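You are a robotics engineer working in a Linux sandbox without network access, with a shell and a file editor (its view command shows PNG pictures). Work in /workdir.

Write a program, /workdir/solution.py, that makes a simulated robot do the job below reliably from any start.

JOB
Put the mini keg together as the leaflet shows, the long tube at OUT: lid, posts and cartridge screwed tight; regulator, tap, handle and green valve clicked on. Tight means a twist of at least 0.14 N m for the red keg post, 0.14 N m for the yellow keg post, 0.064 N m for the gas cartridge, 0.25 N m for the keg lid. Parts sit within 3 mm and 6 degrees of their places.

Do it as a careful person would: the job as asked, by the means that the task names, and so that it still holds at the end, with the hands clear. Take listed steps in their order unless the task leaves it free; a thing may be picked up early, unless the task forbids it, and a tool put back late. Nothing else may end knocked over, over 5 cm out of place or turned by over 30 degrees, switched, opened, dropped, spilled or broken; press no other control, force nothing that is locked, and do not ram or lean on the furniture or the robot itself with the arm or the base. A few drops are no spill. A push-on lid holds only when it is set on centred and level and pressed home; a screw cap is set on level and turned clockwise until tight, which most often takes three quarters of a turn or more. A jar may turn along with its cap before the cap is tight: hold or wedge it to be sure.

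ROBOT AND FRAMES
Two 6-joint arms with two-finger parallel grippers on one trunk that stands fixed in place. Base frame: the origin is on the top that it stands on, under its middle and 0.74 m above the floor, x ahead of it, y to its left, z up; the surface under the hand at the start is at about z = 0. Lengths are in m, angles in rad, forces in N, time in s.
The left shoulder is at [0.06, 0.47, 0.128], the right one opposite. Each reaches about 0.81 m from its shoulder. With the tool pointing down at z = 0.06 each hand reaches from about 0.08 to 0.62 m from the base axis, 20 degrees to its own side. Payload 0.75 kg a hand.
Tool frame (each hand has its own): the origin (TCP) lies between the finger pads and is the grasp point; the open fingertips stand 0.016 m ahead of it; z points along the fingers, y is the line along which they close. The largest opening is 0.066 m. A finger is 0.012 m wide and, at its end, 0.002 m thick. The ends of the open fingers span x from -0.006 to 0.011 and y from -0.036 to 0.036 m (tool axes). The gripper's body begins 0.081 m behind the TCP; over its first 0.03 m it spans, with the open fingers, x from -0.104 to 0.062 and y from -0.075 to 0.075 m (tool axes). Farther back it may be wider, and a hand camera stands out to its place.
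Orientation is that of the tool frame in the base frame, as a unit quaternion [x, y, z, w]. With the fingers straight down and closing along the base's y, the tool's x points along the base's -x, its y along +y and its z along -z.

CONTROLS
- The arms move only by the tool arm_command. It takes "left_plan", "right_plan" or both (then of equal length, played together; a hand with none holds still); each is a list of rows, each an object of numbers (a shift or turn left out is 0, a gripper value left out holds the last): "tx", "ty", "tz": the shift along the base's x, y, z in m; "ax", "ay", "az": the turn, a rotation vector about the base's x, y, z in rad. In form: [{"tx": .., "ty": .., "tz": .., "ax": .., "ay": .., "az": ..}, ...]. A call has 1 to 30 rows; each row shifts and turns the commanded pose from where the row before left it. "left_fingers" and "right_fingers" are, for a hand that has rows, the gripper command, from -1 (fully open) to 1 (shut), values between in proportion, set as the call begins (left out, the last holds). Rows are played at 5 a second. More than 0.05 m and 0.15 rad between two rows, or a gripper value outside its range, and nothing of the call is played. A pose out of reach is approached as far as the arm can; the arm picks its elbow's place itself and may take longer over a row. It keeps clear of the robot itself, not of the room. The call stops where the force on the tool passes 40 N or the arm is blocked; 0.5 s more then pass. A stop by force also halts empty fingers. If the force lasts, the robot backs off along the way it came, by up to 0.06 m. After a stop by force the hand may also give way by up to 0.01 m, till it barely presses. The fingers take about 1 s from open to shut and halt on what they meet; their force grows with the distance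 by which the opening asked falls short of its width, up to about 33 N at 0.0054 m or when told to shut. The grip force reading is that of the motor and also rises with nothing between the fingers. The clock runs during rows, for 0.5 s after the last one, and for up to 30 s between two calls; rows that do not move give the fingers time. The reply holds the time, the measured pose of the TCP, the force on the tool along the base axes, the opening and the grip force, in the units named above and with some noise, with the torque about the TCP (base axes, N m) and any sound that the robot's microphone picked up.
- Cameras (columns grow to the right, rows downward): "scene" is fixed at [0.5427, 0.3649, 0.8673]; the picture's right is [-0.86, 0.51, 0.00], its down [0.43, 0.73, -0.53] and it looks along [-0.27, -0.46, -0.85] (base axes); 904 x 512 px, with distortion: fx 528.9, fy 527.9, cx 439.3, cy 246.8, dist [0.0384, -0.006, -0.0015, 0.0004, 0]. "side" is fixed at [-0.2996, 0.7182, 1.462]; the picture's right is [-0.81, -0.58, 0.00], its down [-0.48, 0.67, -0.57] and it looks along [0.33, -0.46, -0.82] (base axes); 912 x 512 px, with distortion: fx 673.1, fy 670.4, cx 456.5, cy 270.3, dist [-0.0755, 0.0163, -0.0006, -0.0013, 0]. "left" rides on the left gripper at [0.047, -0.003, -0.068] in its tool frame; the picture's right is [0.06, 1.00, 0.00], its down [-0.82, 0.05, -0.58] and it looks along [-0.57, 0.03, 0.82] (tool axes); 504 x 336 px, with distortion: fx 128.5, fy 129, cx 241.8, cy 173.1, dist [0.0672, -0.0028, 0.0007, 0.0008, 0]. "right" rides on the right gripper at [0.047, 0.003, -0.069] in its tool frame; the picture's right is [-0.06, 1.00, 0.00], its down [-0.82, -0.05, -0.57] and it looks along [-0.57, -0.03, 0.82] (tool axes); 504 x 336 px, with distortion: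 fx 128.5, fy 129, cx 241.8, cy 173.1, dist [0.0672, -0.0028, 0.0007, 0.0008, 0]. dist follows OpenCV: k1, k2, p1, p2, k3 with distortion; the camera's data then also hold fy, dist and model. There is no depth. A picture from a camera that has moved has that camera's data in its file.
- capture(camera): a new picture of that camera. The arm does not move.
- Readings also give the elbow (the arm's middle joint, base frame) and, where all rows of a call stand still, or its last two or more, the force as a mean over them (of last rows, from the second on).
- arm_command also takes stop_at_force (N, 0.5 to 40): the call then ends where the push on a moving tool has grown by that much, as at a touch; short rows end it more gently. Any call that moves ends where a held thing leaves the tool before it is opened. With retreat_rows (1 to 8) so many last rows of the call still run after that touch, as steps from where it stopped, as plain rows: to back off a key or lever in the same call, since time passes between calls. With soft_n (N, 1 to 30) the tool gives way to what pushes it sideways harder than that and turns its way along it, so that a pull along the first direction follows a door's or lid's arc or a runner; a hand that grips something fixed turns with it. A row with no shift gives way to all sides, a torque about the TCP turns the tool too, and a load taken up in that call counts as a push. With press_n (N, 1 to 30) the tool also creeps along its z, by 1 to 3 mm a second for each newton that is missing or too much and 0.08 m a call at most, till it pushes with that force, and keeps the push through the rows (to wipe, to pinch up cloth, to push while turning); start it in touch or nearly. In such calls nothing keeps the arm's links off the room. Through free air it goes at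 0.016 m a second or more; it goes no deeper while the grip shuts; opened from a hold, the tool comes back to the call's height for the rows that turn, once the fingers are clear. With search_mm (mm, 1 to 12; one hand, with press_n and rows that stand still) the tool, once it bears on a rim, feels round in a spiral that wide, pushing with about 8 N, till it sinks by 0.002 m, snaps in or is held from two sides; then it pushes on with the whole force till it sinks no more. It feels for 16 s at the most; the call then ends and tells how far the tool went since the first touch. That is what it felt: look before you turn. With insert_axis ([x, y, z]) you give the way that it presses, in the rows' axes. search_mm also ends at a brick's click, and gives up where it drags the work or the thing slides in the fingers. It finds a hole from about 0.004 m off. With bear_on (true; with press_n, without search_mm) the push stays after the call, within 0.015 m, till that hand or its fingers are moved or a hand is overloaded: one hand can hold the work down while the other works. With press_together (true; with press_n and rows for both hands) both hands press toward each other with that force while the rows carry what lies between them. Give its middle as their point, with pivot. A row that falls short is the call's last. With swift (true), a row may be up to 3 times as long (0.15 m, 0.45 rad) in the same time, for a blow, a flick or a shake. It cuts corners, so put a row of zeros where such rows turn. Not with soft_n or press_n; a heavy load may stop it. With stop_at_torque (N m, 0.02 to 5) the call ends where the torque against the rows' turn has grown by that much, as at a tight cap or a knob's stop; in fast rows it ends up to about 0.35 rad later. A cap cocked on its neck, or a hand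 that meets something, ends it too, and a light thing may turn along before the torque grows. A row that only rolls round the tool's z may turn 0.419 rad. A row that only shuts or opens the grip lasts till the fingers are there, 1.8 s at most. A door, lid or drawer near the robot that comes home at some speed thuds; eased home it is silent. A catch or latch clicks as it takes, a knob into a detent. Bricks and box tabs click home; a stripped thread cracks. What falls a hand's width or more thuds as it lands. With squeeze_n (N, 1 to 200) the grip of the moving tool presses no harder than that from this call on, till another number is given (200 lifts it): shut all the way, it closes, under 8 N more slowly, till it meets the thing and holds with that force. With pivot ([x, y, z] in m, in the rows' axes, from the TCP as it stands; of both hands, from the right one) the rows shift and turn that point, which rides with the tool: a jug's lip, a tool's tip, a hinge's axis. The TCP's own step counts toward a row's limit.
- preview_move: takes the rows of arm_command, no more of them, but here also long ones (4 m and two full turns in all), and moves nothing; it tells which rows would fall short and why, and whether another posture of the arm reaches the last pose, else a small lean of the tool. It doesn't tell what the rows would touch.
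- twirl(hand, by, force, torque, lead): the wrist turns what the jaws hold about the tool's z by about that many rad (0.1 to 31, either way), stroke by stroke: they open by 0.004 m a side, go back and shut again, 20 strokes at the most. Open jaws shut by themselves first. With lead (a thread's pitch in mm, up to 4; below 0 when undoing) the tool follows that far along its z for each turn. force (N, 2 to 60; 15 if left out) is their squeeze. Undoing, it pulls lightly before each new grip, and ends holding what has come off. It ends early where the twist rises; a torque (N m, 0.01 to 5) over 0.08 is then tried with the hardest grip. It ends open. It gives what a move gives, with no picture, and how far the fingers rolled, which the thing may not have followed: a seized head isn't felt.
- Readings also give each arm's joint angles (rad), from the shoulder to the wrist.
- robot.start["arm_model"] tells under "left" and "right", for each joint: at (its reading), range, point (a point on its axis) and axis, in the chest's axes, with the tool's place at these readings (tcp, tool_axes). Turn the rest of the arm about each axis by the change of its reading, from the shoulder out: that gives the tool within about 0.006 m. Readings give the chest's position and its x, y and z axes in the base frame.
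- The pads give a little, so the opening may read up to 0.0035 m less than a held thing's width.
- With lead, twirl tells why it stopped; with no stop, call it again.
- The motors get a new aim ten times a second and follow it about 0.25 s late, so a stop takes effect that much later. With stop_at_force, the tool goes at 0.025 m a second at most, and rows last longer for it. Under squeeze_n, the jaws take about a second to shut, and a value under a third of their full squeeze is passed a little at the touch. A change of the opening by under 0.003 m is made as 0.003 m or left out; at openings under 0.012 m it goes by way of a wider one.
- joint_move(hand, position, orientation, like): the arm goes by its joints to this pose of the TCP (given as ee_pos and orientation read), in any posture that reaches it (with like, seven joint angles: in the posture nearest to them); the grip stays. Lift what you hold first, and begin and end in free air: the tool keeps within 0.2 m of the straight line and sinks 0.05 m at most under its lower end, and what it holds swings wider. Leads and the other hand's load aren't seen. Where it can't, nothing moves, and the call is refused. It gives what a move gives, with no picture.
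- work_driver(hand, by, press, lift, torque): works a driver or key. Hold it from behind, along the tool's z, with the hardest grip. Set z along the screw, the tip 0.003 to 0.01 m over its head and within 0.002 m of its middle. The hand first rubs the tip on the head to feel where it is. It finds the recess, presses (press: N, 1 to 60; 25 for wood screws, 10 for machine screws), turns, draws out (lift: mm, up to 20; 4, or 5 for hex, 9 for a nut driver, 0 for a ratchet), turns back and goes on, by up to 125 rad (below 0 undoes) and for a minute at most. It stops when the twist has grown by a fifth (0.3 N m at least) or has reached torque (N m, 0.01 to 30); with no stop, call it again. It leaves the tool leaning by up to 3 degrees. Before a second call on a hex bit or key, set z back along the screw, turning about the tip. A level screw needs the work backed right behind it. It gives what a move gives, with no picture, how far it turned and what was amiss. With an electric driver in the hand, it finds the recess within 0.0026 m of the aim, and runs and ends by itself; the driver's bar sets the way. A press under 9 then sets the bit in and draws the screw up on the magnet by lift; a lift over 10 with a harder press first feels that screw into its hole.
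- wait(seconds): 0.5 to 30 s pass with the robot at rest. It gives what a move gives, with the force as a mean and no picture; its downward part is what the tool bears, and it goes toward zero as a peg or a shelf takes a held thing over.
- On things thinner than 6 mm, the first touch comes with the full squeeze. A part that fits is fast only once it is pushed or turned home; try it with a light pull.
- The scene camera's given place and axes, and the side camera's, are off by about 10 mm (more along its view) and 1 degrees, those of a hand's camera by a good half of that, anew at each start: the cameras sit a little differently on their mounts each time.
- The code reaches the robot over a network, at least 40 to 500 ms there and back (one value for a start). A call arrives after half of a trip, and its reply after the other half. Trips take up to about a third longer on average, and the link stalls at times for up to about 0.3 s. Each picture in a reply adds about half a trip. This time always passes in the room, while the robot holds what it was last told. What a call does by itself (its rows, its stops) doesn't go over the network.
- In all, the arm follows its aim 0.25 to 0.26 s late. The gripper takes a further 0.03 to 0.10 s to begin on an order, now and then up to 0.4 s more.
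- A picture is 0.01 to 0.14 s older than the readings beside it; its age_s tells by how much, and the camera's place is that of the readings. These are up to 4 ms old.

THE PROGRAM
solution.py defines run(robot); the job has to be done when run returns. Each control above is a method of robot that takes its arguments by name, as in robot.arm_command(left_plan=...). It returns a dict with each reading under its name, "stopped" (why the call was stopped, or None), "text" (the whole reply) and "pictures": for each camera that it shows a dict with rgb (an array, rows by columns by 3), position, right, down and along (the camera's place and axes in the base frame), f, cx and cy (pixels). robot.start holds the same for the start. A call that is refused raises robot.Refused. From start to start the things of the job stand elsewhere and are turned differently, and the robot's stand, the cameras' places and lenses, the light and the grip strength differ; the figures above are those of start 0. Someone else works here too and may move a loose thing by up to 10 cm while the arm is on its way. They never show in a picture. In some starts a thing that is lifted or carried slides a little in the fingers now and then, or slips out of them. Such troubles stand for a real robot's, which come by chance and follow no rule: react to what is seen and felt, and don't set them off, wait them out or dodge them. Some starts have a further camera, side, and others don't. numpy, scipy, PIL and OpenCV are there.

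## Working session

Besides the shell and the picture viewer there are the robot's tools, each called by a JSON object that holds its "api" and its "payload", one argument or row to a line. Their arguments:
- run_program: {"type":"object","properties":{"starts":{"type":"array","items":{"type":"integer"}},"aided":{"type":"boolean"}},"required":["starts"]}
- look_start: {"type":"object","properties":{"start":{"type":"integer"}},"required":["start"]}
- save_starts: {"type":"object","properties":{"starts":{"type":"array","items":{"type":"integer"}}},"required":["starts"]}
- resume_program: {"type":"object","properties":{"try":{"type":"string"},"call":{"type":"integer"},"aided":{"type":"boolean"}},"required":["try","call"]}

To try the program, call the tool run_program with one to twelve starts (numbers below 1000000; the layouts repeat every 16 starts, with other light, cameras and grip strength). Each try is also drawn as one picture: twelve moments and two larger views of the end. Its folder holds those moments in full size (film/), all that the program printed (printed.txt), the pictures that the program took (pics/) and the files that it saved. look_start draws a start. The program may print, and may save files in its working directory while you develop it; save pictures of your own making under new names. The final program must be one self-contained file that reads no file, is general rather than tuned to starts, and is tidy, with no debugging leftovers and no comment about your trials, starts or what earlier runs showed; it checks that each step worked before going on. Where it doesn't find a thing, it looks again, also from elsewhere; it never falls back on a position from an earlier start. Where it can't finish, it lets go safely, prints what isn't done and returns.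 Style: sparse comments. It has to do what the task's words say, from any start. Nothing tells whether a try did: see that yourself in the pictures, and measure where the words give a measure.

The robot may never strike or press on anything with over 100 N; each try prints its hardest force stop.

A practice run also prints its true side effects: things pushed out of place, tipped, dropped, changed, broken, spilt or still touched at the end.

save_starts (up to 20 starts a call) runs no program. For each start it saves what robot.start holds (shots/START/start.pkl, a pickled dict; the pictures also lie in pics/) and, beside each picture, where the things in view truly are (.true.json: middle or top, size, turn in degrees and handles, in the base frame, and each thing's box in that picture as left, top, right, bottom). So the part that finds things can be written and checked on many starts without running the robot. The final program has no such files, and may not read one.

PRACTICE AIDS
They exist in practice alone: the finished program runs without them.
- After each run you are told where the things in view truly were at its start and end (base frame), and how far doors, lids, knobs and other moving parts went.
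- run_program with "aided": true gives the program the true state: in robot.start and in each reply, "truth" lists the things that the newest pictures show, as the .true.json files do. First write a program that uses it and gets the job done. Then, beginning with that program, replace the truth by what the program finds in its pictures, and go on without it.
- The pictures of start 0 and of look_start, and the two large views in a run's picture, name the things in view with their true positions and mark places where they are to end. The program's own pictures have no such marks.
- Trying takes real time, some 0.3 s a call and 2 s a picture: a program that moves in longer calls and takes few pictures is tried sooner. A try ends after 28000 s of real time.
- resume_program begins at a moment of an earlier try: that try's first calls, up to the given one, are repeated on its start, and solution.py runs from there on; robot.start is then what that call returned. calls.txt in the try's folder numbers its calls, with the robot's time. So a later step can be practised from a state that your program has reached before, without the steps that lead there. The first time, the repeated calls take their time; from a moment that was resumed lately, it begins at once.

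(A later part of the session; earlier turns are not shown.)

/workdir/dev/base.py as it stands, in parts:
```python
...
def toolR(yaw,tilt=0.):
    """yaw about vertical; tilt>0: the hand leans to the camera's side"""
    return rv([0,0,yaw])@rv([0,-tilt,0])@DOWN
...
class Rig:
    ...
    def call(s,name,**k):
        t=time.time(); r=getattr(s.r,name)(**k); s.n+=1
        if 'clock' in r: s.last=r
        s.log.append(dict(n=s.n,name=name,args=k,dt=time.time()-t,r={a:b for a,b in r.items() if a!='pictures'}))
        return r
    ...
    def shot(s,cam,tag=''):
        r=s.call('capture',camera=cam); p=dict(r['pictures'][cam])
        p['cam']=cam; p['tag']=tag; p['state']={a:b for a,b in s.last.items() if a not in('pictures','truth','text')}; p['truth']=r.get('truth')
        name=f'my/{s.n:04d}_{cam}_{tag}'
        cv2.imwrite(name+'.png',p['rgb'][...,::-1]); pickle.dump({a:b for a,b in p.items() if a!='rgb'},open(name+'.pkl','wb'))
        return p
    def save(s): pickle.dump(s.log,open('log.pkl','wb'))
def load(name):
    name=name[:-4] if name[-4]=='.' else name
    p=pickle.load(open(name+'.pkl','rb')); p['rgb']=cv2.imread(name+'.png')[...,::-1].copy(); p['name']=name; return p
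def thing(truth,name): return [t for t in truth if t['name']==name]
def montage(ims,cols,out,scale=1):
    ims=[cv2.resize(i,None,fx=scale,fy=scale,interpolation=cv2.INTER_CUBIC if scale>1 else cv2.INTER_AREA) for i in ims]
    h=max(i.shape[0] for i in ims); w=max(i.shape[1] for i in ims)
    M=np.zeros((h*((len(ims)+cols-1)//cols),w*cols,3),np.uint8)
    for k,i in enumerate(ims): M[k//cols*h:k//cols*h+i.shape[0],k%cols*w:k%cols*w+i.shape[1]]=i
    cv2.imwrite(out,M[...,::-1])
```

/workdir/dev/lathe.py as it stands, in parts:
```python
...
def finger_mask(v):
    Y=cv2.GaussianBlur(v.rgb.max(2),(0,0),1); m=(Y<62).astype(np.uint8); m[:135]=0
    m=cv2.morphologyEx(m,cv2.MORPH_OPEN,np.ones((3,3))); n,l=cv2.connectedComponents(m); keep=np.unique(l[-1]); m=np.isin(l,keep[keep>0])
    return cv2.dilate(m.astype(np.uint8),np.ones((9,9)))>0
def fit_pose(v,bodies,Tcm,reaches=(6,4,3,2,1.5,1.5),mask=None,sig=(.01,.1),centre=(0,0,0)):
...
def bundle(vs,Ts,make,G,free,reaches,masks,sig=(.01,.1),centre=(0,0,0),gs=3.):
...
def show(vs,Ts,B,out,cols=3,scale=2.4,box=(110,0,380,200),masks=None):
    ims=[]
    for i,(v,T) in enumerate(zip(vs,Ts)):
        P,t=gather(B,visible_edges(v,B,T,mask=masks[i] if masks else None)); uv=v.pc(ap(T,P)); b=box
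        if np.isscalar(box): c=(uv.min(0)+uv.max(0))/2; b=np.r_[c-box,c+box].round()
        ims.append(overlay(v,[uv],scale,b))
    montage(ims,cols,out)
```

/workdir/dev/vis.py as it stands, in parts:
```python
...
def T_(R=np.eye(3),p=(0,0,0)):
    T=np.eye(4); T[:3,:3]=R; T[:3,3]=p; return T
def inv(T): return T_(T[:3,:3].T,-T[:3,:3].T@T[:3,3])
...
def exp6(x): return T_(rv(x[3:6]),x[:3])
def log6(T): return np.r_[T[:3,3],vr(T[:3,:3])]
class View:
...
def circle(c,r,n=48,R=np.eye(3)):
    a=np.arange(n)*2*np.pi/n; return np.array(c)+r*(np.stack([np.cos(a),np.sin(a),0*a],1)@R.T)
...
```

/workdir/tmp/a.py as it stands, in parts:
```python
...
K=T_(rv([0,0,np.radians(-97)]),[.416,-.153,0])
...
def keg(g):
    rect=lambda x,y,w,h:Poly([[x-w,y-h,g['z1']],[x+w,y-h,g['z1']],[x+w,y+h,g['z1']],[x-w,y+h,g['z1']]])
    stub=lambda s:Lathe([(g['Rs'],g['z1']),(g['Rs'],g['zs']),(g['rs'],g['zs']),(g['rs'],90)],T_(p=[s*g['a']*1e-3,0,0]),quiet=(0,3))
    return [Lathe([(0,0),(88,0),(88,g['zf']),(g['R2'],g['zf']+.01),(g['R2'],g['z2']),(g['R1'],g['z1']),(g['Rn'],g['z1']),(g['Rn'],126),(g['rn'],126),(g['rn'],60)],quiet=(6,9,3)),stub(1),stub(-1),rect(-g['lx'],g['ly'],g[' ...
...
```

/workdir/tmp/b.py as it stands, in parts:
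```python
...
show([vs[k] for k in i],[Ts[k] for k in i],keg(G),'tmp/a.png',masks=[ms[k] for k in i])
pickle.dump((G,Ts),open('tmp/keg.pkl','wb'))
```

View /workdir/tmp/a.png

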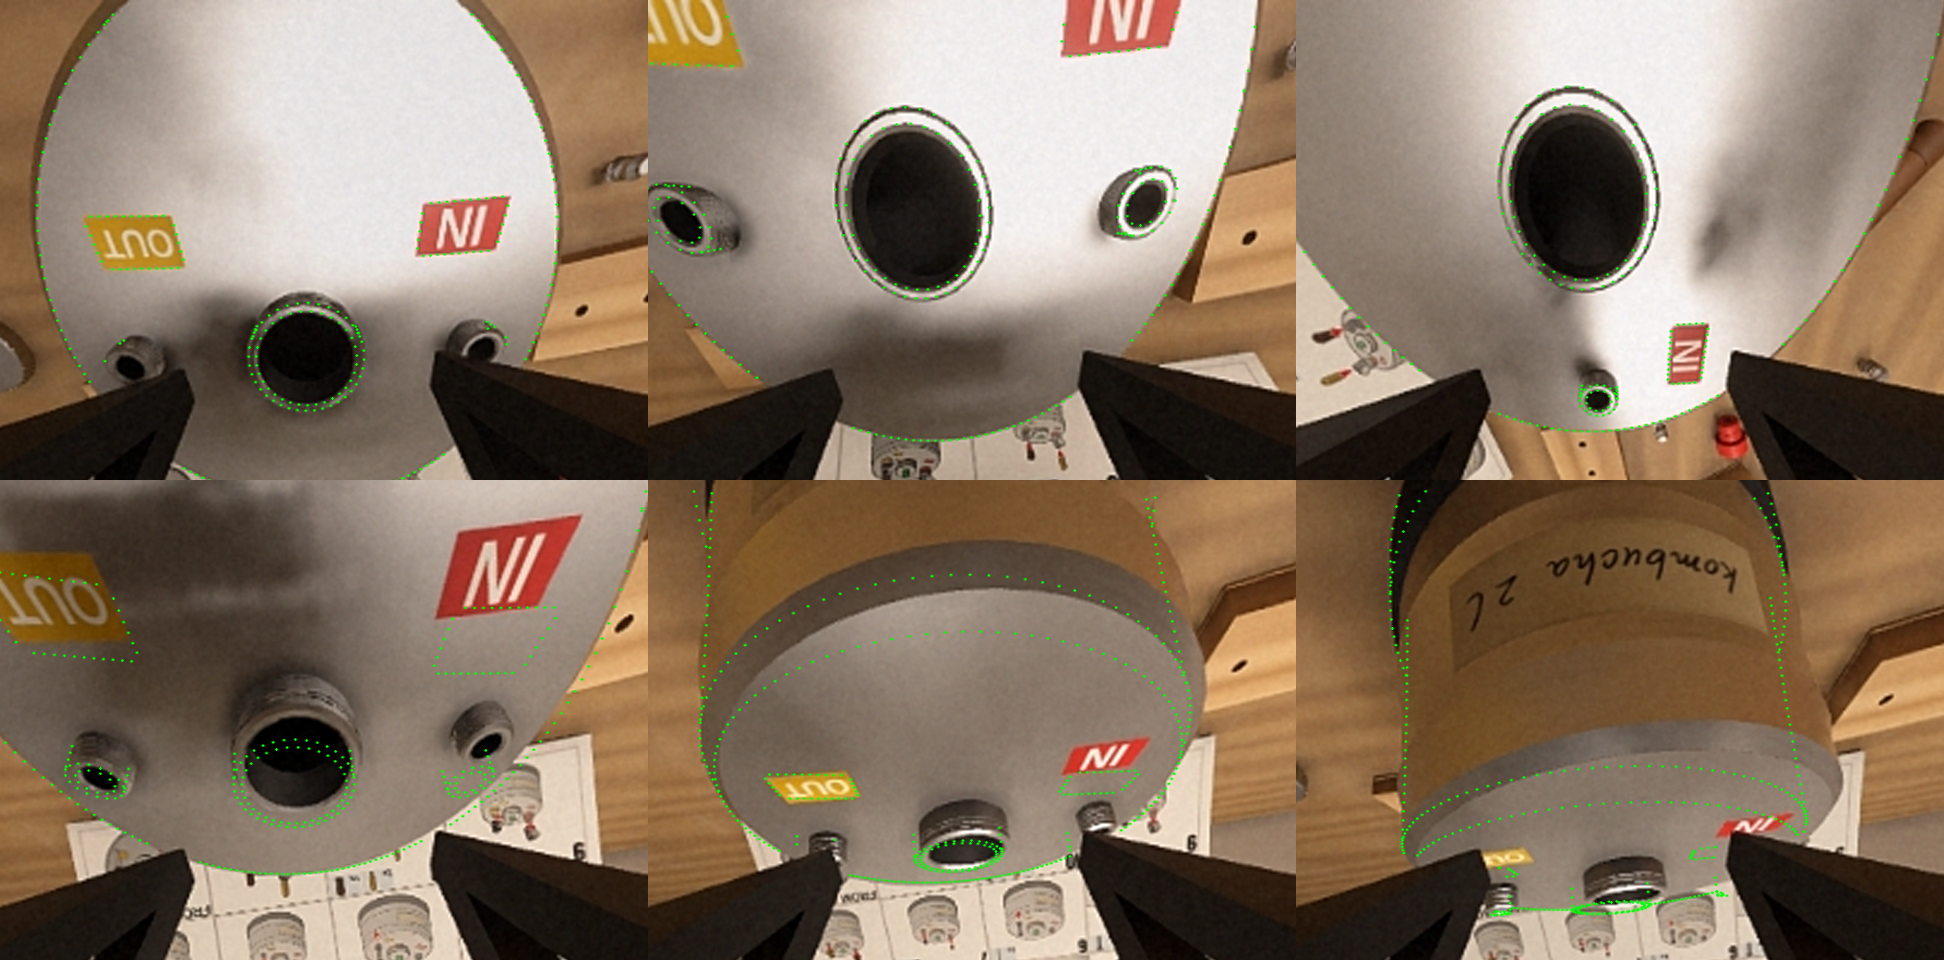

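```bash
cd /workdir && cat > dev/kin.py <<'E'
from lathe import *
UPPER=np.hypot(.05955,.3); BEND=np.arctan2(.05955,.3); FORE=.3; HAND=.1997
LIM=np.array([[-3.054,3.054],[-1.815,1.222],[.035,3.107],[-3.054,3.054],[-1.833,2.199],[-3.054,3.054]])
SH={'left':np.array([.06,.47,.128]),'right':np.array([.06,-.47,.128])}
TOOL=np.array([[0,0,1.],[0,1,0],[-1,0,0]])
def rx(a): c,s=np.cos(a),np.sin(a); return np.array([[1,0,0],[0,c,-s],[0,s,c]])
def ry(a): c,s=np.cos(a),np.sin(a); return np.array([[c,0,s],[0,1,0],[-s,0,c]])
def rz(a): c,s=np.cos(a),np.sin(a); return np.array([[c,-s,0],[s,c,0],[0,0,1]])
def chain(h,q):
    R1=rz(q[0]); R2=R1@ry(q[1]); e=SH[h]+R2@[.05955,0,.3]; R3=R2@ry(q[2]-np.pi/2); w=e+R3[:,0]*FORE
    R4=R3@rx(q[3]); R5=R4@ry(q[4]); R6=R5@rx(q[5]); p=w+R6[:,0]*HAND
    return T_(R6@TOOL,p),np.array([SH[h],SH[h],e,w,w,w]),np.array([[0,0,1],R1[:,1],R1[:,1],R3[:,0],R4[:,1],R5[:,0]])
def fk(h,q): return chain(h,q)[0]
def jac(h,q):
    T,P,A=chain(h,q); return np.concatenate([np.cross(A,T[:3,3]-P),A],1).T
def ik(h,T,near=None):
    w=T[:3,3]-T[:3,2]*HAND-SH[h]; q1=np.arctan2(w[1],w[0]); r=np.hypot(w[0],w[1]); d=np.hypot(r,w[2])
    ca=(UPPER**2+d*d-FORE**2)/(2*UPPER*d); cb=(UPPER**2+FORE**2-d*d)/(2*UPPER*FORE)
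    if abs(cb)>=1 or abs(ca)>=1: return None
    q2=np.arctan2(r,w[2])-np.arccos(ca)-BEND; q3=np.pi-np.arccos(cb)+BEND
    M=(rz(q1)@ry(q2+q3-np.pi/2)).T@T[:3,:3]@TOOL.T; q5=np.arccos(np.clip(M[0,0],-1,1))
    q4=np.arctan2(M[1,0],-M[2,0]); q6=np.arctan2(M[0,1],M[0,2]); q=np.array([q1,q2,q3,q4,q5,q6])
    if near is not None:
        alt=q+[0,0,0,np.pi,-2*q5,np.pi]; q,alt=[near+(a-near+np.pi)%(2*np.pi)-np.pi for a in (q,alt)]
        if np.abs(alt-near).sum()<np.abs(q-near).sum(): q=alt
    return q
def readT(st,h): return T_(Rot.from_quat(st[h+'_orientation']).as_matrix(),st[h+'_ee_pos'])
def readq(st,h): return np.array(st[h+'_joint angles'])[IDX]*([1]*6 if h=='right' else [-1,1,1,-1,1,-1])
def grav(h,q):
    T,P,A=chain(h,q); e,w,p=P[2],P[3],T[:3,3]
    ms=[(.8,SH[h]*.35+e*.65,2),(.79,e*.65+w*.35,3),(.4,e*.17+w*.83,4),(.11,w+T[:3,2]*.04,5),(.75,w+T[:3,2]*.085-T[:3,0]*.01,6)]
    tau=np.zeros(6)
    for m,c,n in ms: tau[:n]+=(np.cross(c-P[:n],[0,0,-9.81*m])*A[:n]).sum(1)
    return tau
E
cat > tmp/c.py <<'E'
import sys,glob; sys.path.insert(0,'dev'); sys.path.insert(0,'tmp')
from kin import *
for f in sorted(glob.glob('runs/005_start1/my/*.png'))[::2]:
    p=load(f); h=p['cam']; T=readT(p['state'],h); q=readq(p['state'],h); v=View(p)
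    print(h,(ik(h,T,q)-q).round(4),log6(inv(T)@v.T), grav(h,q).round(2))
E
python3 tmp/c.py
cat > tmp/d.py <<'E'
import sys,glob; sys.path.insert(0,'dev'); sys.path.insert(0,'tmp')
from a import *
from kin import *
G,Ts=pickle.load(open('tmp/keg.pkl','rb')); h='right'
vs=[View(load(f)) for f in fs]; ms=[finger_mask(v) for v in vs]
X=inv(readT(vs[0].p['state'],h))@vs[0].T
qs=[ik(h,v.T@inv(X),readq(v.p['state'],h)) for v in vs]
def pred(x,i): return inv(fk(h,qs[i]+x[:6]+np.r_[0,x[12:14],0,0,0]*grav(h,qs[i]))@X@exp6(x[6:12]))@K@T_(rz(x[14]),[x[15],x[16],0])
S=T_(p=(0,0,.11))
def fit(idx):
    sg=np.r_[.01,.02,.02,.05,.05,.1,.005,.005,.005,.01,.01,.01,.005,.005,.005,.0003,.0003]
    def res(x): return np.concatenate([log6(inv(pred(x,i)@S)@Ts[i]@S)/np.repeat([.0003,.003],3) for i in idx]+[x/sg])
    return least_squares(res,np.zeros(17),loss='soft_l1').x
x=fit(list(range(11))+[14]); print(x)
G['z2']=108
for i in (11,12,13): Ts[i]=fit_pose(vs[i],keg(G),pred(x,i),mask=ms[i],centre=(0,0,.11))[0]
G,Ts=bundle(vs,Ts,keg,G,[k for k in G if k not in('R1',)],(4,3,3,2,2,1.5,1.5,1.5),ms,centre=(0,0,.11))
x=fit(range(15)); print(x)
for i in range(15): e=log6(inv(pred(x,i)@S)@Ts[i]@S); print(i,(e[:3]*1e3).round(2),np.degrees(e[3:]).round(2))
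i=[0,1,5,11,12,13]
show([vs[k] for k in i],[Ts[k] for k in i],keg(G),'tmp/a.png',masks=[ms[k] for k in i])
pickle.dump((G,Ts),open('tmp/keg2.pkl','wb'))
E
python3 tmp/d.py
```

```text
right [ 0.0008 -0.0004  0.0005 -0.0044 -0.0019  0.0061] [ 0.0484  0.003  -0.0683 -0.4694 -0.4958  1.5758] [ 0.    7.    3.53 -0.05  0.38  0.  ]
right [ 0.0015 -0.0024  0.0018 -0.0042 -0.0015  0.0044] [ 0.0479  0.0022 -0.0683 -0.4657 -0.4978  1.5731] [ 0.    7.39  3.46  0.27 -0.02 -0.  ]
right [-0.0024 -0.0012 -0.0018  0.005   0.0001 -0.0051] [ 0.0486  0.0029 -0.068  -0.4678 -0.4969  1.5758] [ 0.    1.54  3.18  0.03  0.36 -0.  ]
right [ 0.0004  0.0002 -0.0013 -0.0012  0.0002  0.0013] [ 0.0483  0.0021 -0.0681 -0.4672 -0.4979  1.5735] [ 0.    5.2   2.68  0.28 -0.28 -0.  ]
right [-0.0013  0.0004  0.0018 -0.0028 -0.0014  0.004 ] [ 0.0478  0.0038 -0.0681 -0.4685 -0.4972  1.5762] [ 0.    6.49  3.35  0.09  0.21 -0.  ]
right [ 0.0008  0.0008 -0.0012 -0.0003  0.0029 -0.0007] [ 0.0483  0.0033 -0.068  -0.4698 -0.4959  1.5764] [ 0.    4.93  2.92  0.26 -0.16 -0.  ]
right [ 0.0001  0.0002 -0.0014  0.0001  0.0009 -0.0001] [ 0.0481  0.003  -0.0683 -0.4694 -0.4984  1.5746] [0.   6.8  4.46 0.3  0.24 0.  ]
left [-0.0008  0.0001  0.002   0.0028 -0.0028 -0.0021] [ 0.0472 -0.0025 -0.0691 -0.4895 -0.4581  1.4601] [ 0.    8.35  3.79 -0.33 -0.01 -0.  ]
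left [-0.0003 -0.0001  0.0005  0.0047 -0.0016 -0.0036] [ 0.0473 -0.0024 -0.0694 -0.4889 -0.4593  1.4597] [ 0.    7.26  3.84 -0.25  0.11  0.  ]
left [ 0.0009 -0.0007  0.0025 -0.0039 -0.0016  0.0021] [ 0.0469 -0.0033 -0.0692 -0.4884 -0.4604  1.4588] [ 0.    5.33  4.78  0.36  0.31 -0.  ]
left [ 0.0005 -0.0015  0.0014  0.0014 -0.0012 -0.0034] [ 0.0473 -0.0027 -0.0691 -0.4895 -0.4626  1.4594] [ 0.    5.31  4.77  0.36  0.31 -0.  ]
[-0.0135 -0.0215  0.0191  0.0318 -0.0063  0.0853  0.0019 -0.0037  0.0126 -0.0026  0.0011  0.0012  0.0014 -0.0041  0.0063 -0.      0.0001]
rms 0.3132456602147904 w 0.6093285681051199
{'R2': 82.39, 'z2': 107.64, 'R1': 80.0, 'z1': 113.52, 'rn': 16.27, 'Rn': 17.95, 'a': 57.45, 'rs': 4.49, 'Rs': 6.82, 'zs': 123.75, 'zf': 15.2, 'lx': 46.37, 'ly': -33.19, 'lw': 11.64, 'lh': 6.32, 'ox': 46.56, 'oy': -33.12, 'ow': 11.7}
[-0.01   -0.0145  0.0034  0.0258 -0.0025  0.0881  0.0014 -0.0036  0.0122 -0.0032  0.0044  0.0035  0.0011 -0.0018  0.0039 -0.0002  0.0002]
0 [-0.55 -0.14 -0.38] [-0.06 -0.31  0.  ]
1 [-0.38  0.66 -0.33] [0.47 0.09 0.08]
2 [-0.19  0.44  0.76] [0.52 0.1  0.06]
3 [ 0.29 -0.78  2.18] [1.36 0.24 0.15]
4 [ 0.07  0.6  -0.25] [ 0.11  0.05 -0.09]
5 [-0.17 -0.13 -0.33] [-0.14 -0.04 -0.04]
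6 [-0.25 -0.16  1.5 ] [ 0.4  -0.37 -0.05]
7 [0.08 0.44 0.08] [-0.05 -0.28  0.01]
8 [ 0.05  0.02 -0.07] [-0.24 -0.19  0.04]
9 [-0.18 -0.37 -0.35] [-0.03 -0.07  0.  ]
10 [0.   0.13 0.55] [ 0.25 -0.16 -0.14]
11 [ 0.31  1.09 -0.05] [ 0.   -0.18 -0.14]
12 [ 1.48 -1.5   1.3 ] [-0.85 -0.79 -1.67]
13 [ 0.04  0.22 -0.6 ] [-0.14  1.02  3.1 ]
14 [ 0.04 -1.71  0.02] [ 1.28 -0.16  0.34]
```

View /workdir/tmp/a.png

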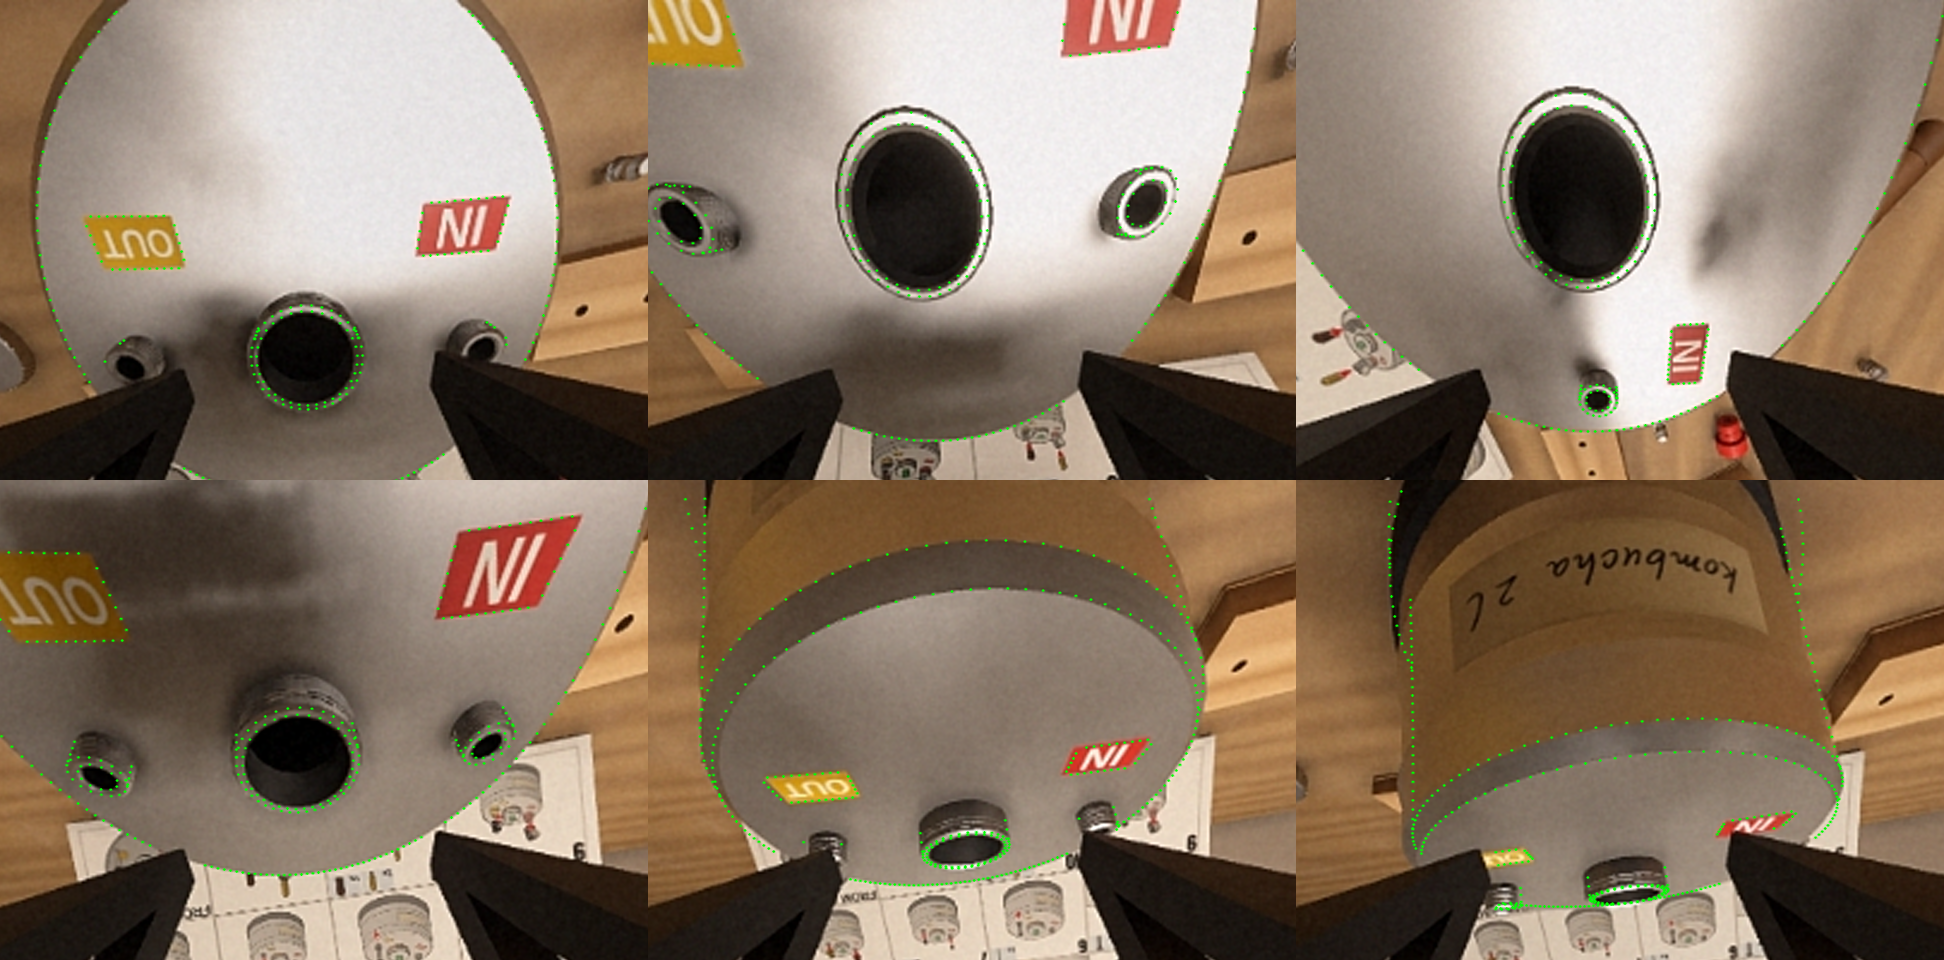

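```bash
cd /workdir && cat > dev/exp1.py <<'E'
from kin import *
class Rig2(Rig):
    def __init__(s,robot):
        super().__init__(robot); s.cmd={h:ik(h,readT(s.last,h),readq(s.last,h)) for h in SH}
    def rows(s,h,qs):
        T0=fk(h,s.cmd[h]); out=[]
        for q in qs:
            T=fk(h,q); out.append(dict(zip(('tx','ty','tz','ax','ay','az'),map(float,np.r_[T[:3,3]-T0[:3,3],vr(T[:3,:3]@T0[:3,:3].T)])))); T0=T
        s.cmd[h]=np.array(qs[-1]); return out
    def jmove(s,h,q,tail=1,**k):
        q0=s.cmd[h]; n=1
        while True:
            qs=[q0+(q-q0)*(i+1)/n for i in range(n)]; Ts=[fk(h,a) for a in [q0]+qs]
            if all(np.linalg.norm(a[:3,3]-b[:3,3])<.045 and np.linalg.norm(vr(a[:3,:3].T@b[:3,:3]))<.14 for a,b in zip(Ts,Ts[1:])): break
            n+=1
        qs+=[q]*tail
        for i in range(0,len(qs),30):
            r=s.call('arm_command',**{h+'_plan':s.rows(h,qs[i:i+30])},**k); s.log[-1]['cmd']={a:b.copy() for a,b in s.cmd.items()}
            if r['stopped']: print('STOP',r['stopped'])
    def to(s,h,p,R,**k):
        q=ik(h,T_(R,p))
        if q is None or (q<LIM[:,0]+.05).any() or (q>LIM[:,1]-.05).any() or q[2]<.4: return False
        s.jmove(h,q,**k); return True
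E
cat > solution.py <<'E'
import sys; sys.path.insert(0,'/workdir/dev')
from exp1 import *
def run(robot):
    g=Rig2(robot); rng=np.random.default_rng(0); K=np.array(thing(robot.start['truth'],'mini keg')[0]['centre'])
    park={'left':[.25,.4,.25],'right':[.25,-.42,.25]}
    for h in park: g.to(h,park[h],DOWN)
    for h in ('right','left'):
        sg=1 if h=='right' else -1; az=np.arctan2(K[1]-SH[h][1],K[0]-SH[h][0]); u=np.array([np.cos(az),np.sin(az),0])
        g.to(h,[K[0],K[1],.19]-u*.02,rv(np.cross(u,[0,0,1])*.3)@toolR(az-sg*.9)); q0=g.cmd[h].copy(); d=np.zeros(6)
        for i in range(45):
            d=np.clip(d+rng.normal(size=6)*[.008,.01,.012,.015,.015,.02],-.035,.035); g.jmove(h,q0+d,tail=1)
            if i%3==0: g.shot(h,'fric')
        n=0
        while n<22:
            lean=rng.uniform(0,.8); a=az+rng.uniform(-.9,.9); w=np.array([np.cos(a),np.sin(a),0])
            R=rv(np.cross(w,[0,0,1])*lean)@toolR(az+rng.uniform(-2.6,2.6))
            p=np.r_[K[:2]+rng.uniform(-.035,.035,2),rng.uniform(.15,.19)]+R[:,0]*[-.03,-.03,0]
            if (p+R@[-.11,0,-.08])[2]<.16 or (p+R@[.06,0,-.06])[2]<.17: continue
            if g.to(h,p,R,tail=2): g.shot(h,'cal'); n+=1
        g.to(h,park[h],DOWN)
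    g.save()
E
```

```text
(no output)
```

{"api": "run_program", "payload": {
  "starts": [0,8],
  "aided": true
}}

```text
start 0: the program ran to its end; ended at 301 s after 218 calls; force stops 0; side effects: none; picture: runs/006_start0/film.png
truly, at the start (base frame, m): mini keg middle [0.326, -0.062, 0.063], turned -90.0 degrees; short dip tube middle [0.519, 0.19, 0.018], turned -118.0 degrees; long dip tube middle [0.419, 0.212, 0.057], turned -100.0 degrees; poppet valve middle [0.361, 0.274, 0.013], turned -21.0 degrees; poppet valve middle [0.138, 0.19, 0.013], turned 131.0 degrees; lid gasket middle [0.328, -0.399, 0.003], turned 13.0 degrees; keg lid middle [0.258, -0.274, 0.007], turned 99.0 degrees; relief valve middle [0.459, -0.069, 0.009], turned 28.0 degrees; red keg post middle [0.312, 0.104, 0.013], turned -96.0 degrees; yellow keg post middle [0.283, -0.195, 0.013], turned 162.0 degrees; gas regulator middle [0.173, 0.004, 0.014], turned 138.0 degrees; tap coupler middle [0.175, -0.092, 0.01], turned -13.0 degrees; tap handle middle [0.356, -0.291, 0.011], turned -148.0 degrees; gas cartridge middle [0.253, 0.101, 0.036], turned -80.0 degrees; cartridge block middle [0.253, 0.101, 0.015], turned -80.0 degrees; valve block middle [0.428, -0.2, 0.008], turned -90.0 degrees
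truly, at the end (base frame, m): mini keg middle [0.326, -0.062, 0.063], turned -90.0 degrees; short dip tube middle [0.519, 0.19, 0.018], turned -118.0 degrees; long dip tube middle [0.419, 0.212, 0.057], turned -100.0 degrees; poppet valve middle [0.361, 0.274, 0.013], turned -21.0 degrees; poppet valve middle [0.138, 0.19, 0.013], turned 131.0 degrees; lid gasket middle [0.328, -0.399, 0.003], turned 13.0 degrees; keg lid middle [0.258, -0.274, 0.007], turned 99.0 degrees; relief valve middle [0.459, -0.069, 0.009], turned 28.0 degrees; red keg post middle [0.312, 0.104, 0.013], turned -96.0 degrees; yellow keg post middle [0.283, -0.195, 0.013], turned 162.0 degrees; gas regulator middle [0.173, 0.004, 0.014], turned 138.0 degrees; tap coupler middle [0.175, -0.092, 0.01], turned -13.0 degrees; tap handle middle [0.356, -0.291, 0.011], turned -148.0 degrees; gas cartridge middle [0.253, 0.101, 0.036], turned -80.0 degrees; white lead middle [0.329, 0.384, 0.003]; white plug middle [0.309, 0.481, 0.006], turned -180.0 degrees

start 8: the program ran to its end; ended at 283 s after 216 calls; force stops 0; side effects: none; picture: runs/006_start8/film.png
truly, at the start (base frame, m): mini keg middle [0.298, -0.06, 0.063], turned -90.0 degrees; short dip tube middle [0.382, 0.252, 0.018], turned 178.0 degrees; long dip tube middle [0.398, 0.204, 0.057], turned -90.0 degrees; poppet valve middle [0.455, 0.159, 0.013], turned -173.0 degrees; poppet valve middle [0.22, 0.249, 0.013], turned -154.0 degrees; lid gasket middle [0.111, -0.182, 0.003], turned 105.0 degrees; keg lid middle [0.403, -0.304, 0.007], turned -91.0 degrees; relief valve middle [0.42, -0.031, 0.009], turned 125.0 degrees; red keg post middle [0.33, 0.116, 0.013], turned -22.0 degrees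; yellow keg post middle [0.175, -0.091, 0.013], turned 109.0 degrees; gas regulator middle [0.279, 0.265, 0.014], turned 32.0 degrees; tap coupler middle [0.401, -0.401, 0.01], turned -153.0 degrees; tap handle middle [0.234, -0.264, 0.011], turned -38.0 degrees; gas cartridge middle [0.132, 0.214, 0.009], turned 161.0 degrees; cartridge block middle [0.218, 0.15, 0.015], turned -90.0 degrees; tube block middle [0.398, 0.15, 0.011], turned -90.0 degrees
truly, at the end (base frame, m): mini keg middle [0.299, -0.061, 0.063], turned -89.0 degrees; short dip tube middle [0.382, 0.252, 0.018], turned 178.0 degrees; long dip tube middle [0.398, 0.204, 0.057], turned -90.0 degrees; poppet valve middle [0.455, 0.159, 0.013], turned -173.0 degrees; poppet valve middle [0.22, 0.249, 0.013], turned -154.0 degrees; lid gasket middle [0.111, -0.182, 0.003], turned 105.0 degrees; keg lid middle [0.403, -0.304, 0.007], turned -91.0 degrees; relief valve middle [0.42, -0.031, 0.009], turned 125.0 degrees; yellow keg post middle [0.175, -0.091, 0.013], turned 109.0 degrees; gas regulator middle [0.279, 0.265, 0.014], turned 32.0 degrees; tap coupler middle [0.401, -0.401, 0.01], turned -153.0 degrees; tap handle middle [0.234, -0.264, 0.011], turned -38.0 degrees; gas cartridge middle [0.132, 0.214, 0.009], turned 161.0 degrees; white lead middle [0.329, 0.384, 0.003]; white plug middle [0.309, 0.481, 0.006], turned -180.0 degrees; white plug middle [0.349, 0.481, 0.006], turned -180.0 degrees
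```

```bash
cd /workdir; ls -la --time-style=full-iso runs/006_start0/printed.txt runs/006_start8/printed.txt runs/006_start0/solution.py runs/006_start8/solution.py; cat > tmp/e.py <<'E'
import sys,glob; sys.path.insert(0,'dev'); sys.path.insert(0,'tmp')
from kin import *
np.set_printoptions(precision=1)
ims=[]
for run in ('runs/006_start0','runs/006_start8'):
  L=pickle.load(open(run+'/log.pkl','rb'))
  for h in ('right','left'):
    D=[]; prev=None
    for e in L:
        if 'cmd' not in e: continue
        q=ik(h,readT(e['r'],h),readq(e['r'],h))
        if h+'_plan' in e['args'] and prev is not None:
            tau=-jac(h,q).T@np.r_[e['r'][h+'_wrist_force'],e['r'][h+'_torque']]
            D.append(np.r_[e['cmd'][h]-q,q-prev,tau,grav(h,q),len(e['args'][h+'_plan'])])
        prev=q
    D=np.array(D); small=D[:,-1]==2
    print(run,h)
    row=[]
    for j in range(6):
        e,dq,tau=D[:,j],D[:,6+j],D[:,12+j]; up=small&(dq>.003); dn=small&(dq<-.003); kp=np.polyfit(e[small],tau[small],1)
        U=~small&(dq>.03); N=~small&(dq<-.03)
        print(j,'up %.1f+-%.1f dn %.1f+-%.1f | big up %.1f+-%.1f dn %.1f+-%.1f mrad  kp %.1f off %.2f res %.2f grav %.1f'%tuple(list(np.array([e[up].mean(),e[up].std(),e[dn].mean(),e[dn].std(),e[U].mean(),e[U].std(),e[N].mean(),e[N].std()])*1e3)+[*kp,np.std(tau[small]-np.polyval(kp,e[small])),D[small,18+j].mean()]))
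        im=np.full((200,300,3),255,np.uint8); cv2.line(im,(150,0),(150,200),(200,200,200)); cv2.line(im,(0,100),(300,100),(200,200,200))
        for a,b,s in zip(dq,e,small): cv2.circle(im,(int(150+np.sign(a)*np.log1p(abs(a)/.002)*22),int(100-b*5000)),2,(0,0,255) if s else (255,0,0),-1)
        ims.append(im)
montage(ims,6,'tmp/a.png')
E
python3 tmp/e.py
```

```text
-rw-r--r-- 1 agent agent    0 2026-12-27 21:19:54.111043042 +0000 runs/006_start0/printed.txt
-rw-r--r-- 1 agent agent 1210 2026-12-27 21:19:53.845246198 +0000 runs/006_start0/solution.py
-rw-r--r-- 1 agent agent    0 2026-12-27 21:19:53.417713854 +0000 runs/006_start8/printed.txt
-rw-r--r-- 1 agent agent 1210 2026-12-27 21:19:53.115502752 +0000 runs/006_start8/solution.py
runs/006_start0 right
0 up 0.7+-2.0 dn -4.0+-1.3 | big up 0.3+-17.2 dn 0.0+-4.4 mrad  kp 18.5 off 0.03 res 0.28 grav 0.0
1 up 5.8+-1.5 dn -17.9+-0.0 | big up -1.7+-6.9 dn -22.2+-9.9 mrad  kp 24.6 off -0.20 res 0.52 grav 7.5
2 up -8.2+-3.5 dn -17.9+-3.3 | big up 11.5+-7.4 dn -5.9+-14.1 mrad  kp 141.4 off 1.35 res 0.66 grav 4.5
3 up 7.7+-2.4 dn 1.7+-2.7 | big up -3.6+-7.8 dn -7.2+-19.5 mrad  kp 8.3 off -0.04 res 0.11 grav 0.1
4 up 5.6+-3.6 dn 2.6+-4.1 | big up -9.0+-14.6 dn -14.3+-14.3 mrad  kp 40.4 off -0.41 res 0.63 grav 0.2
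5 up -3.4+-3.3 dn -7.7+-4.6 | big up -1.9+-10.5 dn 3.1+-11.8 mrad  kp 1.9 off 0.00 res 0.03 grav 0.0
runs/006_start0 left
0 up -1.3+-2.0 dn -3.2+-1.7 | big up 0.7+-7.0 dn -3.7+-3.8 mrad  kp -19.0 off -0.11 res 0.34 grav 0.0
1 up 9.7+-3.8 dn -13.7+-5.3 | big up 4.5+-19.6 dn -24.2+-13.5 mrad  kp 32.4 off -0.01 res 0.75 grav 10.0
2 up -12.8+-4.9 dn -17.1+-3.9 | big up 16.3+-22.7 dn -8.0+-38.8 mrad  kp 64.3 off 1.21 res 1.15 grav 4.5
3 up 7.0+-2.9 dn 3.9+-2.4 | big up 8.1+-19.9 dn -10.1+-19.8 mrad  kp -1.1 off -0.02 res 0.13 grav -0.0
4 up 5.8+-4.1 dn 5.9+-4.8 | big up -12.1+-34.5 dn -23.5+-31.6 mrad  kp 60.6 off -0.16 res 0.88 grav 0.2
5 up -0.5+-3.2 dn -4.0+-3.2 | big up 0.9+-20.1 dn -3.5+-16.4 mrad  kp 0.7 off 0.00 res 0.02 grav -0.0
runs/006_start8 right
0 up -2.4+-1.6 dn -6.2+-1.8 | big up -3.3+-13.5 dn -1.1+-4.1 mrad  kp 8.5 off 0.06 res 0.21 grav 0.0
1 up 8.9+-2.3 dn -13.2+-0.0 | big up 6.6+-6.6 dn -13.4+-9.5 mrad  kp 28.2 off -0.07 res 0.46 grav 7.1
2 up -10.7+-2.4 dn -21.4+-2.8 | big up 1.4+-7.4 dn -17.5+-12.7 mrad  kp 139.7 off 2.02 res 0.66 grav 4.5
3 up 8.2+-2.6 dn 3.1+-2.4 | big up -3.8+-10.5 dn -8.2+-21.6 mrad  kp 9.5 off -0.05 res 0.09 grav 0.1
4 up 8.8+-3.8 dn 2.7+-4.1 | big up -4.2+-15.6 dn -12.3+-12.9 mrad  kp 41.7 off -0.36 res 0.60 grav 0.2
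5 up -4.2+-3.6 dn -9.8+-4.3 | big up -3.3+-10.7 dn 3.4+-6.8 mrad  kp 1.6 off 0.00 res 0.03 grav 0.0
runs/006_start8 left
0 up -0.2+-1.4 dn -2.2+-1.1 | big up 1.6+-8.1 dn -3.4+-3.5 mrad  kp 32.2 off 0.08 res 0.25 grav 0.0
1 up 13.4+-3.3 dn -4.8+-13.0 | big up 13.6+-13.8 dn -22.9+-11.8 mrad  kp 12.7 off -0.15 res 0.72 grav 9.6
2 up -11.2+-5.3 dn -17.1+-5.4 | big up 18.6+-18.0 dn -25.4+-28.2 mrad  kp 124.7 off 1.86 res 0.99 grav 4.5
3 up 5.8+-2.4 dn 4.1+-2.6 | big up 7.9+-17.5 dn -6.8+-22.1 mrad  kp 3.4 off -0.00 res 0.10 grav -0.0
4 up 5.6+-4.7 dn 4.6+-4.1 | big up -4.9+-30.1 dn -15.4+-30.8 mrad  kp -1.8 off 0.08 res 0.95 grav 0.2
5 up -0.5+-3.3 dn -4.8+-2.0 | big up 1.1+-21.4 dn 0.6+-13.5 mrad  kp 1.1 off 0.01 res 0.02 grav -0.0
```

View /workdir/tmp/a.png

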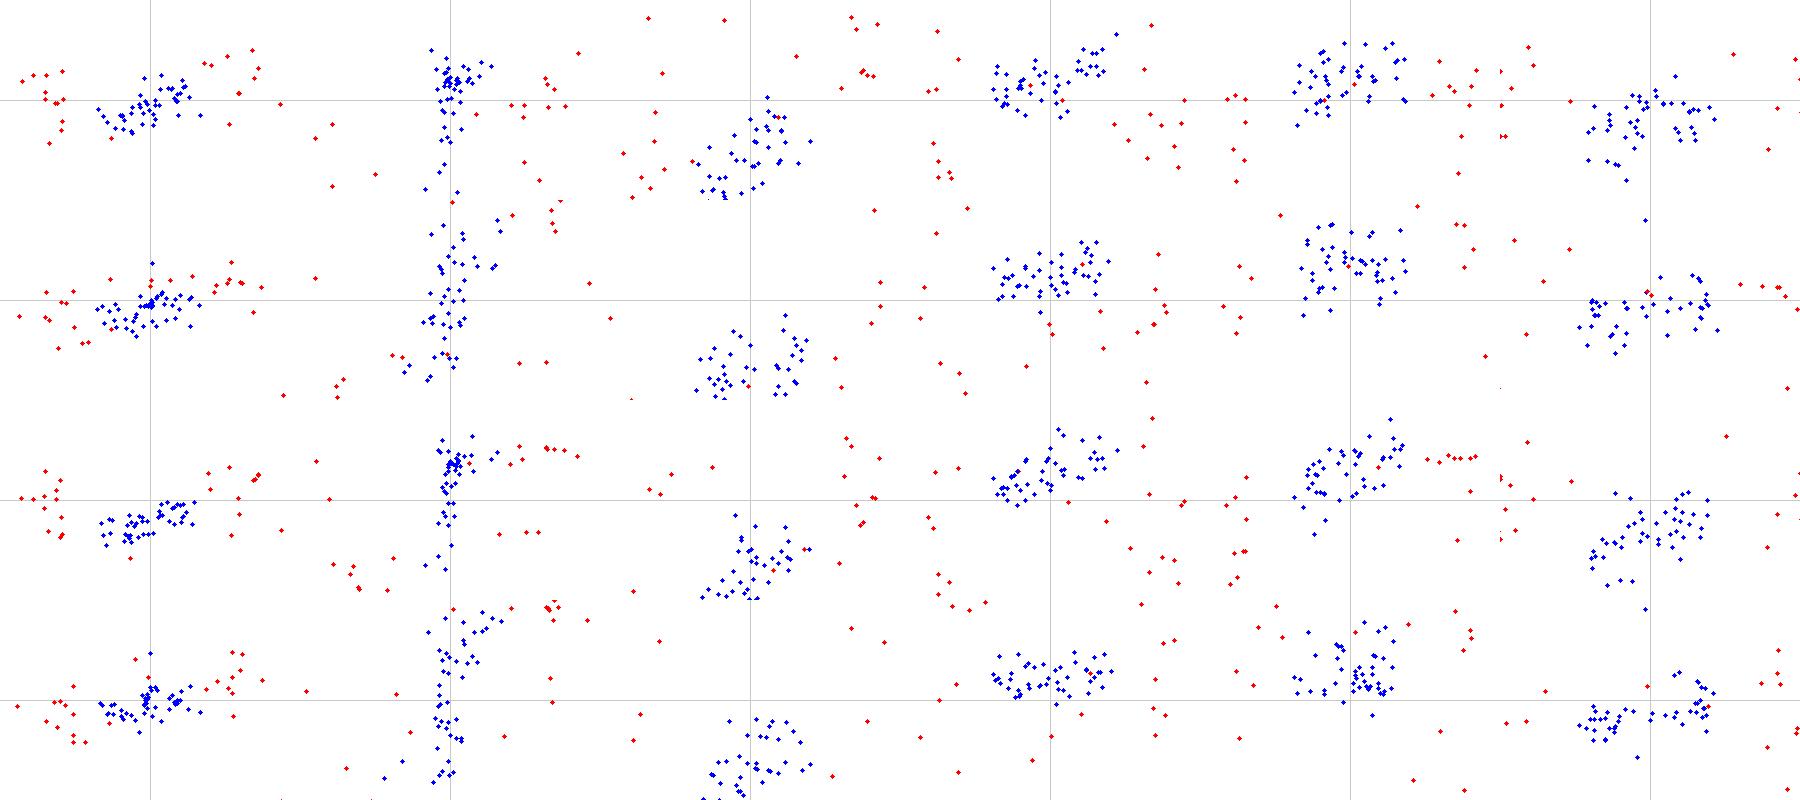

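```bash
cd /workdir; cat > tmp/e.py <<'E'
import sys,glob; sys.path.insert(0,'dev'); sys.path.insert(0,'tmp')
from kin import *
np.set_printoptions(precision=1)
L=pickle.load(open('runs/006_start0/log.pkl','rb')); h='right'
E=[e for e in L if 'cmd' in e and h+'_plan' in e['args']]
q0=E[1]['cmd'][h]; ims=[]
S=E[1:47]
for j in range(6):
    im=np.full((330,620,3),255,np.uint8)
    for f,col in ((lambda e:e['cmd'][h],(255,0,0)),(lambda e:readq(e['r'],h),(0,0,255)),(lambda e:ik(h,readT(e['r'],h),q0),(0,160,0))):
        pts=np.array([[10+13*i,165-(f(e)-q0)[j]*3500] for i,e in enumerate(S)]).astype(np.int32); cv2.polylines(im,[pts],False,col,1,cv2.LINE_AA)
    ims.append(im)
montage(ims,3,'tmp/a.png')
for e in E[47:]:
    T=readT(e['r'],h); C=fk(h,e['cmd'][h]); print(len(e['args'][h+'_plan']),(T[:3,3]-C[:3,3])*1e3,vr(T[:3,:3]@C[:3,:3].T)*1e3,(readq(e['r'],h)-e['cmd'][h])*1e3,e['r'][h+'_wrist_force'])
E
python3 tmp/e.py
```

```text
8 [-1.5 -1.8 -5. ] [-6.1 11.6 -1.3] [-1.4  1.7 11.7  4.   2.4 -1.8] [-2.5, -2.8, 0.4]
5 [ 0.2 -2.5 -4.2] [  0.9  19.1 -11.8] [-8.1  2.1 13.7 14.9 -0.9 -0.4] [-4.2, -3.4, -1.5]
17 [ 0.7 -0.9 -7.7] [-28.2   8.1  -6.5] [  6.   17.5  -5.3 -31.9  10.9  28.6] [4.4, 4.6, 0.6]
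22 [-0.4 -1.8 -4.7] [-3.1 16.3 -1.2] [-6.9  0.6 10.3 15.7 -1.9 -5.5] [-2.1, -5.5, -2.1]
6 [  0.5   0.9 -12.2] [-16.5  26.3   6.3] [ -3.9  29.2  -5.7  12.   12.7 -11.7] [3.9, 5.2, -0.3]
13 [-27.   15.   -8.5] [-7.8 77.3 18.8] [ 50.1  22.1 -16.7  45.4  43.3  24. ] [-8.0, 3.0, 2.8]
17 [-3.  -1.8 -4.8] [-5.2  9.3  3. ] [ 0.9 -2.8 17.9  3.4 -3.9 -3.5] [-4.4, -3.5, -1.8]
19 [-0.3 -0.5 -3.9] [-22.9  24.2  -3.9] [ -3.6  19.8 -18.9  10.   30.   -5.4] [-2.9, -5.0, -1.8]
23 [-2.  -1.4 -3.3] [-8.2 -2.   5.4] [ 4.9 -2.6 14.8 -7.2 -3.3 -0.5] [-2.6, -4.4, -0.2]
8 [ -0.4   1.4 -10.1] [-27.1   8.    2.8] [  7.4  26.1  -8.3 -14.4   8.    8.1] [3.7, 4.9, 0.2]
20 [ 1.5 -0.3 -9.6] [-20.2  30.2   3.8] [ -7.8  27.6 -14.6  10.2  24.4  -6.3] [5.2, 4.6, -0.1]
16 [  0.9  -1.1 -11.8] [-39.4  27.2 -10.6] [ -1.6  32.5 -17.1  -0.4  31.8   5.1] [2.5, 2.8, -1.4]
28 [-0.8 -3.6 -4.5] [-12.2   4.1  -0.6] [-1.4 -1.5 16.1 -0.2 -0.5 -1.5] [-2.7, -5.0, -0.4]
14 [-2.9 -0.3 -2.6] [-5.6 15.6 -0.5] [-0.4  4.6  2.1 10.2  9.9 -0.7] [-3.5, -5.0, -1.1]
17 [-1.9 -0.1 -3. ] [-11.   -0.9   3.8] [ 5.  -0.3 10.2 -7.2 -3.8  1.9] [-4.2, -4.6, -1.6]
24 [ 7.8 -2.5 -1.7] [-7.5 15.2 -7. ] [-19.9  15.8 -22.6  13.   18.6 -19. ] [3.4, 4.8, 8.4]
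15 [  0.9   2.3 -10.3] [-14.7  10.4   7.5] [ 0.1 24.3 -2.5  2.8 -1.4 -8.8] [3.3, 4.9, 1.2]
17 [ 0.5 -2.3 -3. ] [-21.9  22.7  -6.2] [ -5.8  16.3 -18.    6.   31.9   1.6] [-3.5, -6.1, -1.2]
6 [  1.6   0.8 -12.9] [-31.4  28.   13.9] [ -6.4  38.9 -24.7   4.6  35.6  -9.4] [4.3, 4.8, 0.5]
28 [-0.9  0.3 -8.7] [-31.5   8.6   2.2] [  7.4  21.7  -7.5 -14.1  12.2   8.7] [1.0, 0.8, -0.2]
22 [ 0.3 -1.9 -5.1] [-6.9 22.5  5.7] [-10.1   3.    2.2  28.5   1.9 -25.1] [-1.9, -4.4, -1.0]
14 [-1.9 -1.5 -5.4] [-21.   20.1   1.4] [-1.1 11.7 -3.6  1.8 18.9  4.8] [-4.6, -4.7, -2.1]
22 [2.9 1.8 3. ] [10. -4.  6.] [ -4.3   7.9 -15.6   9.    2.2  -9.3] [2.7, 0.6, 2.0]
```

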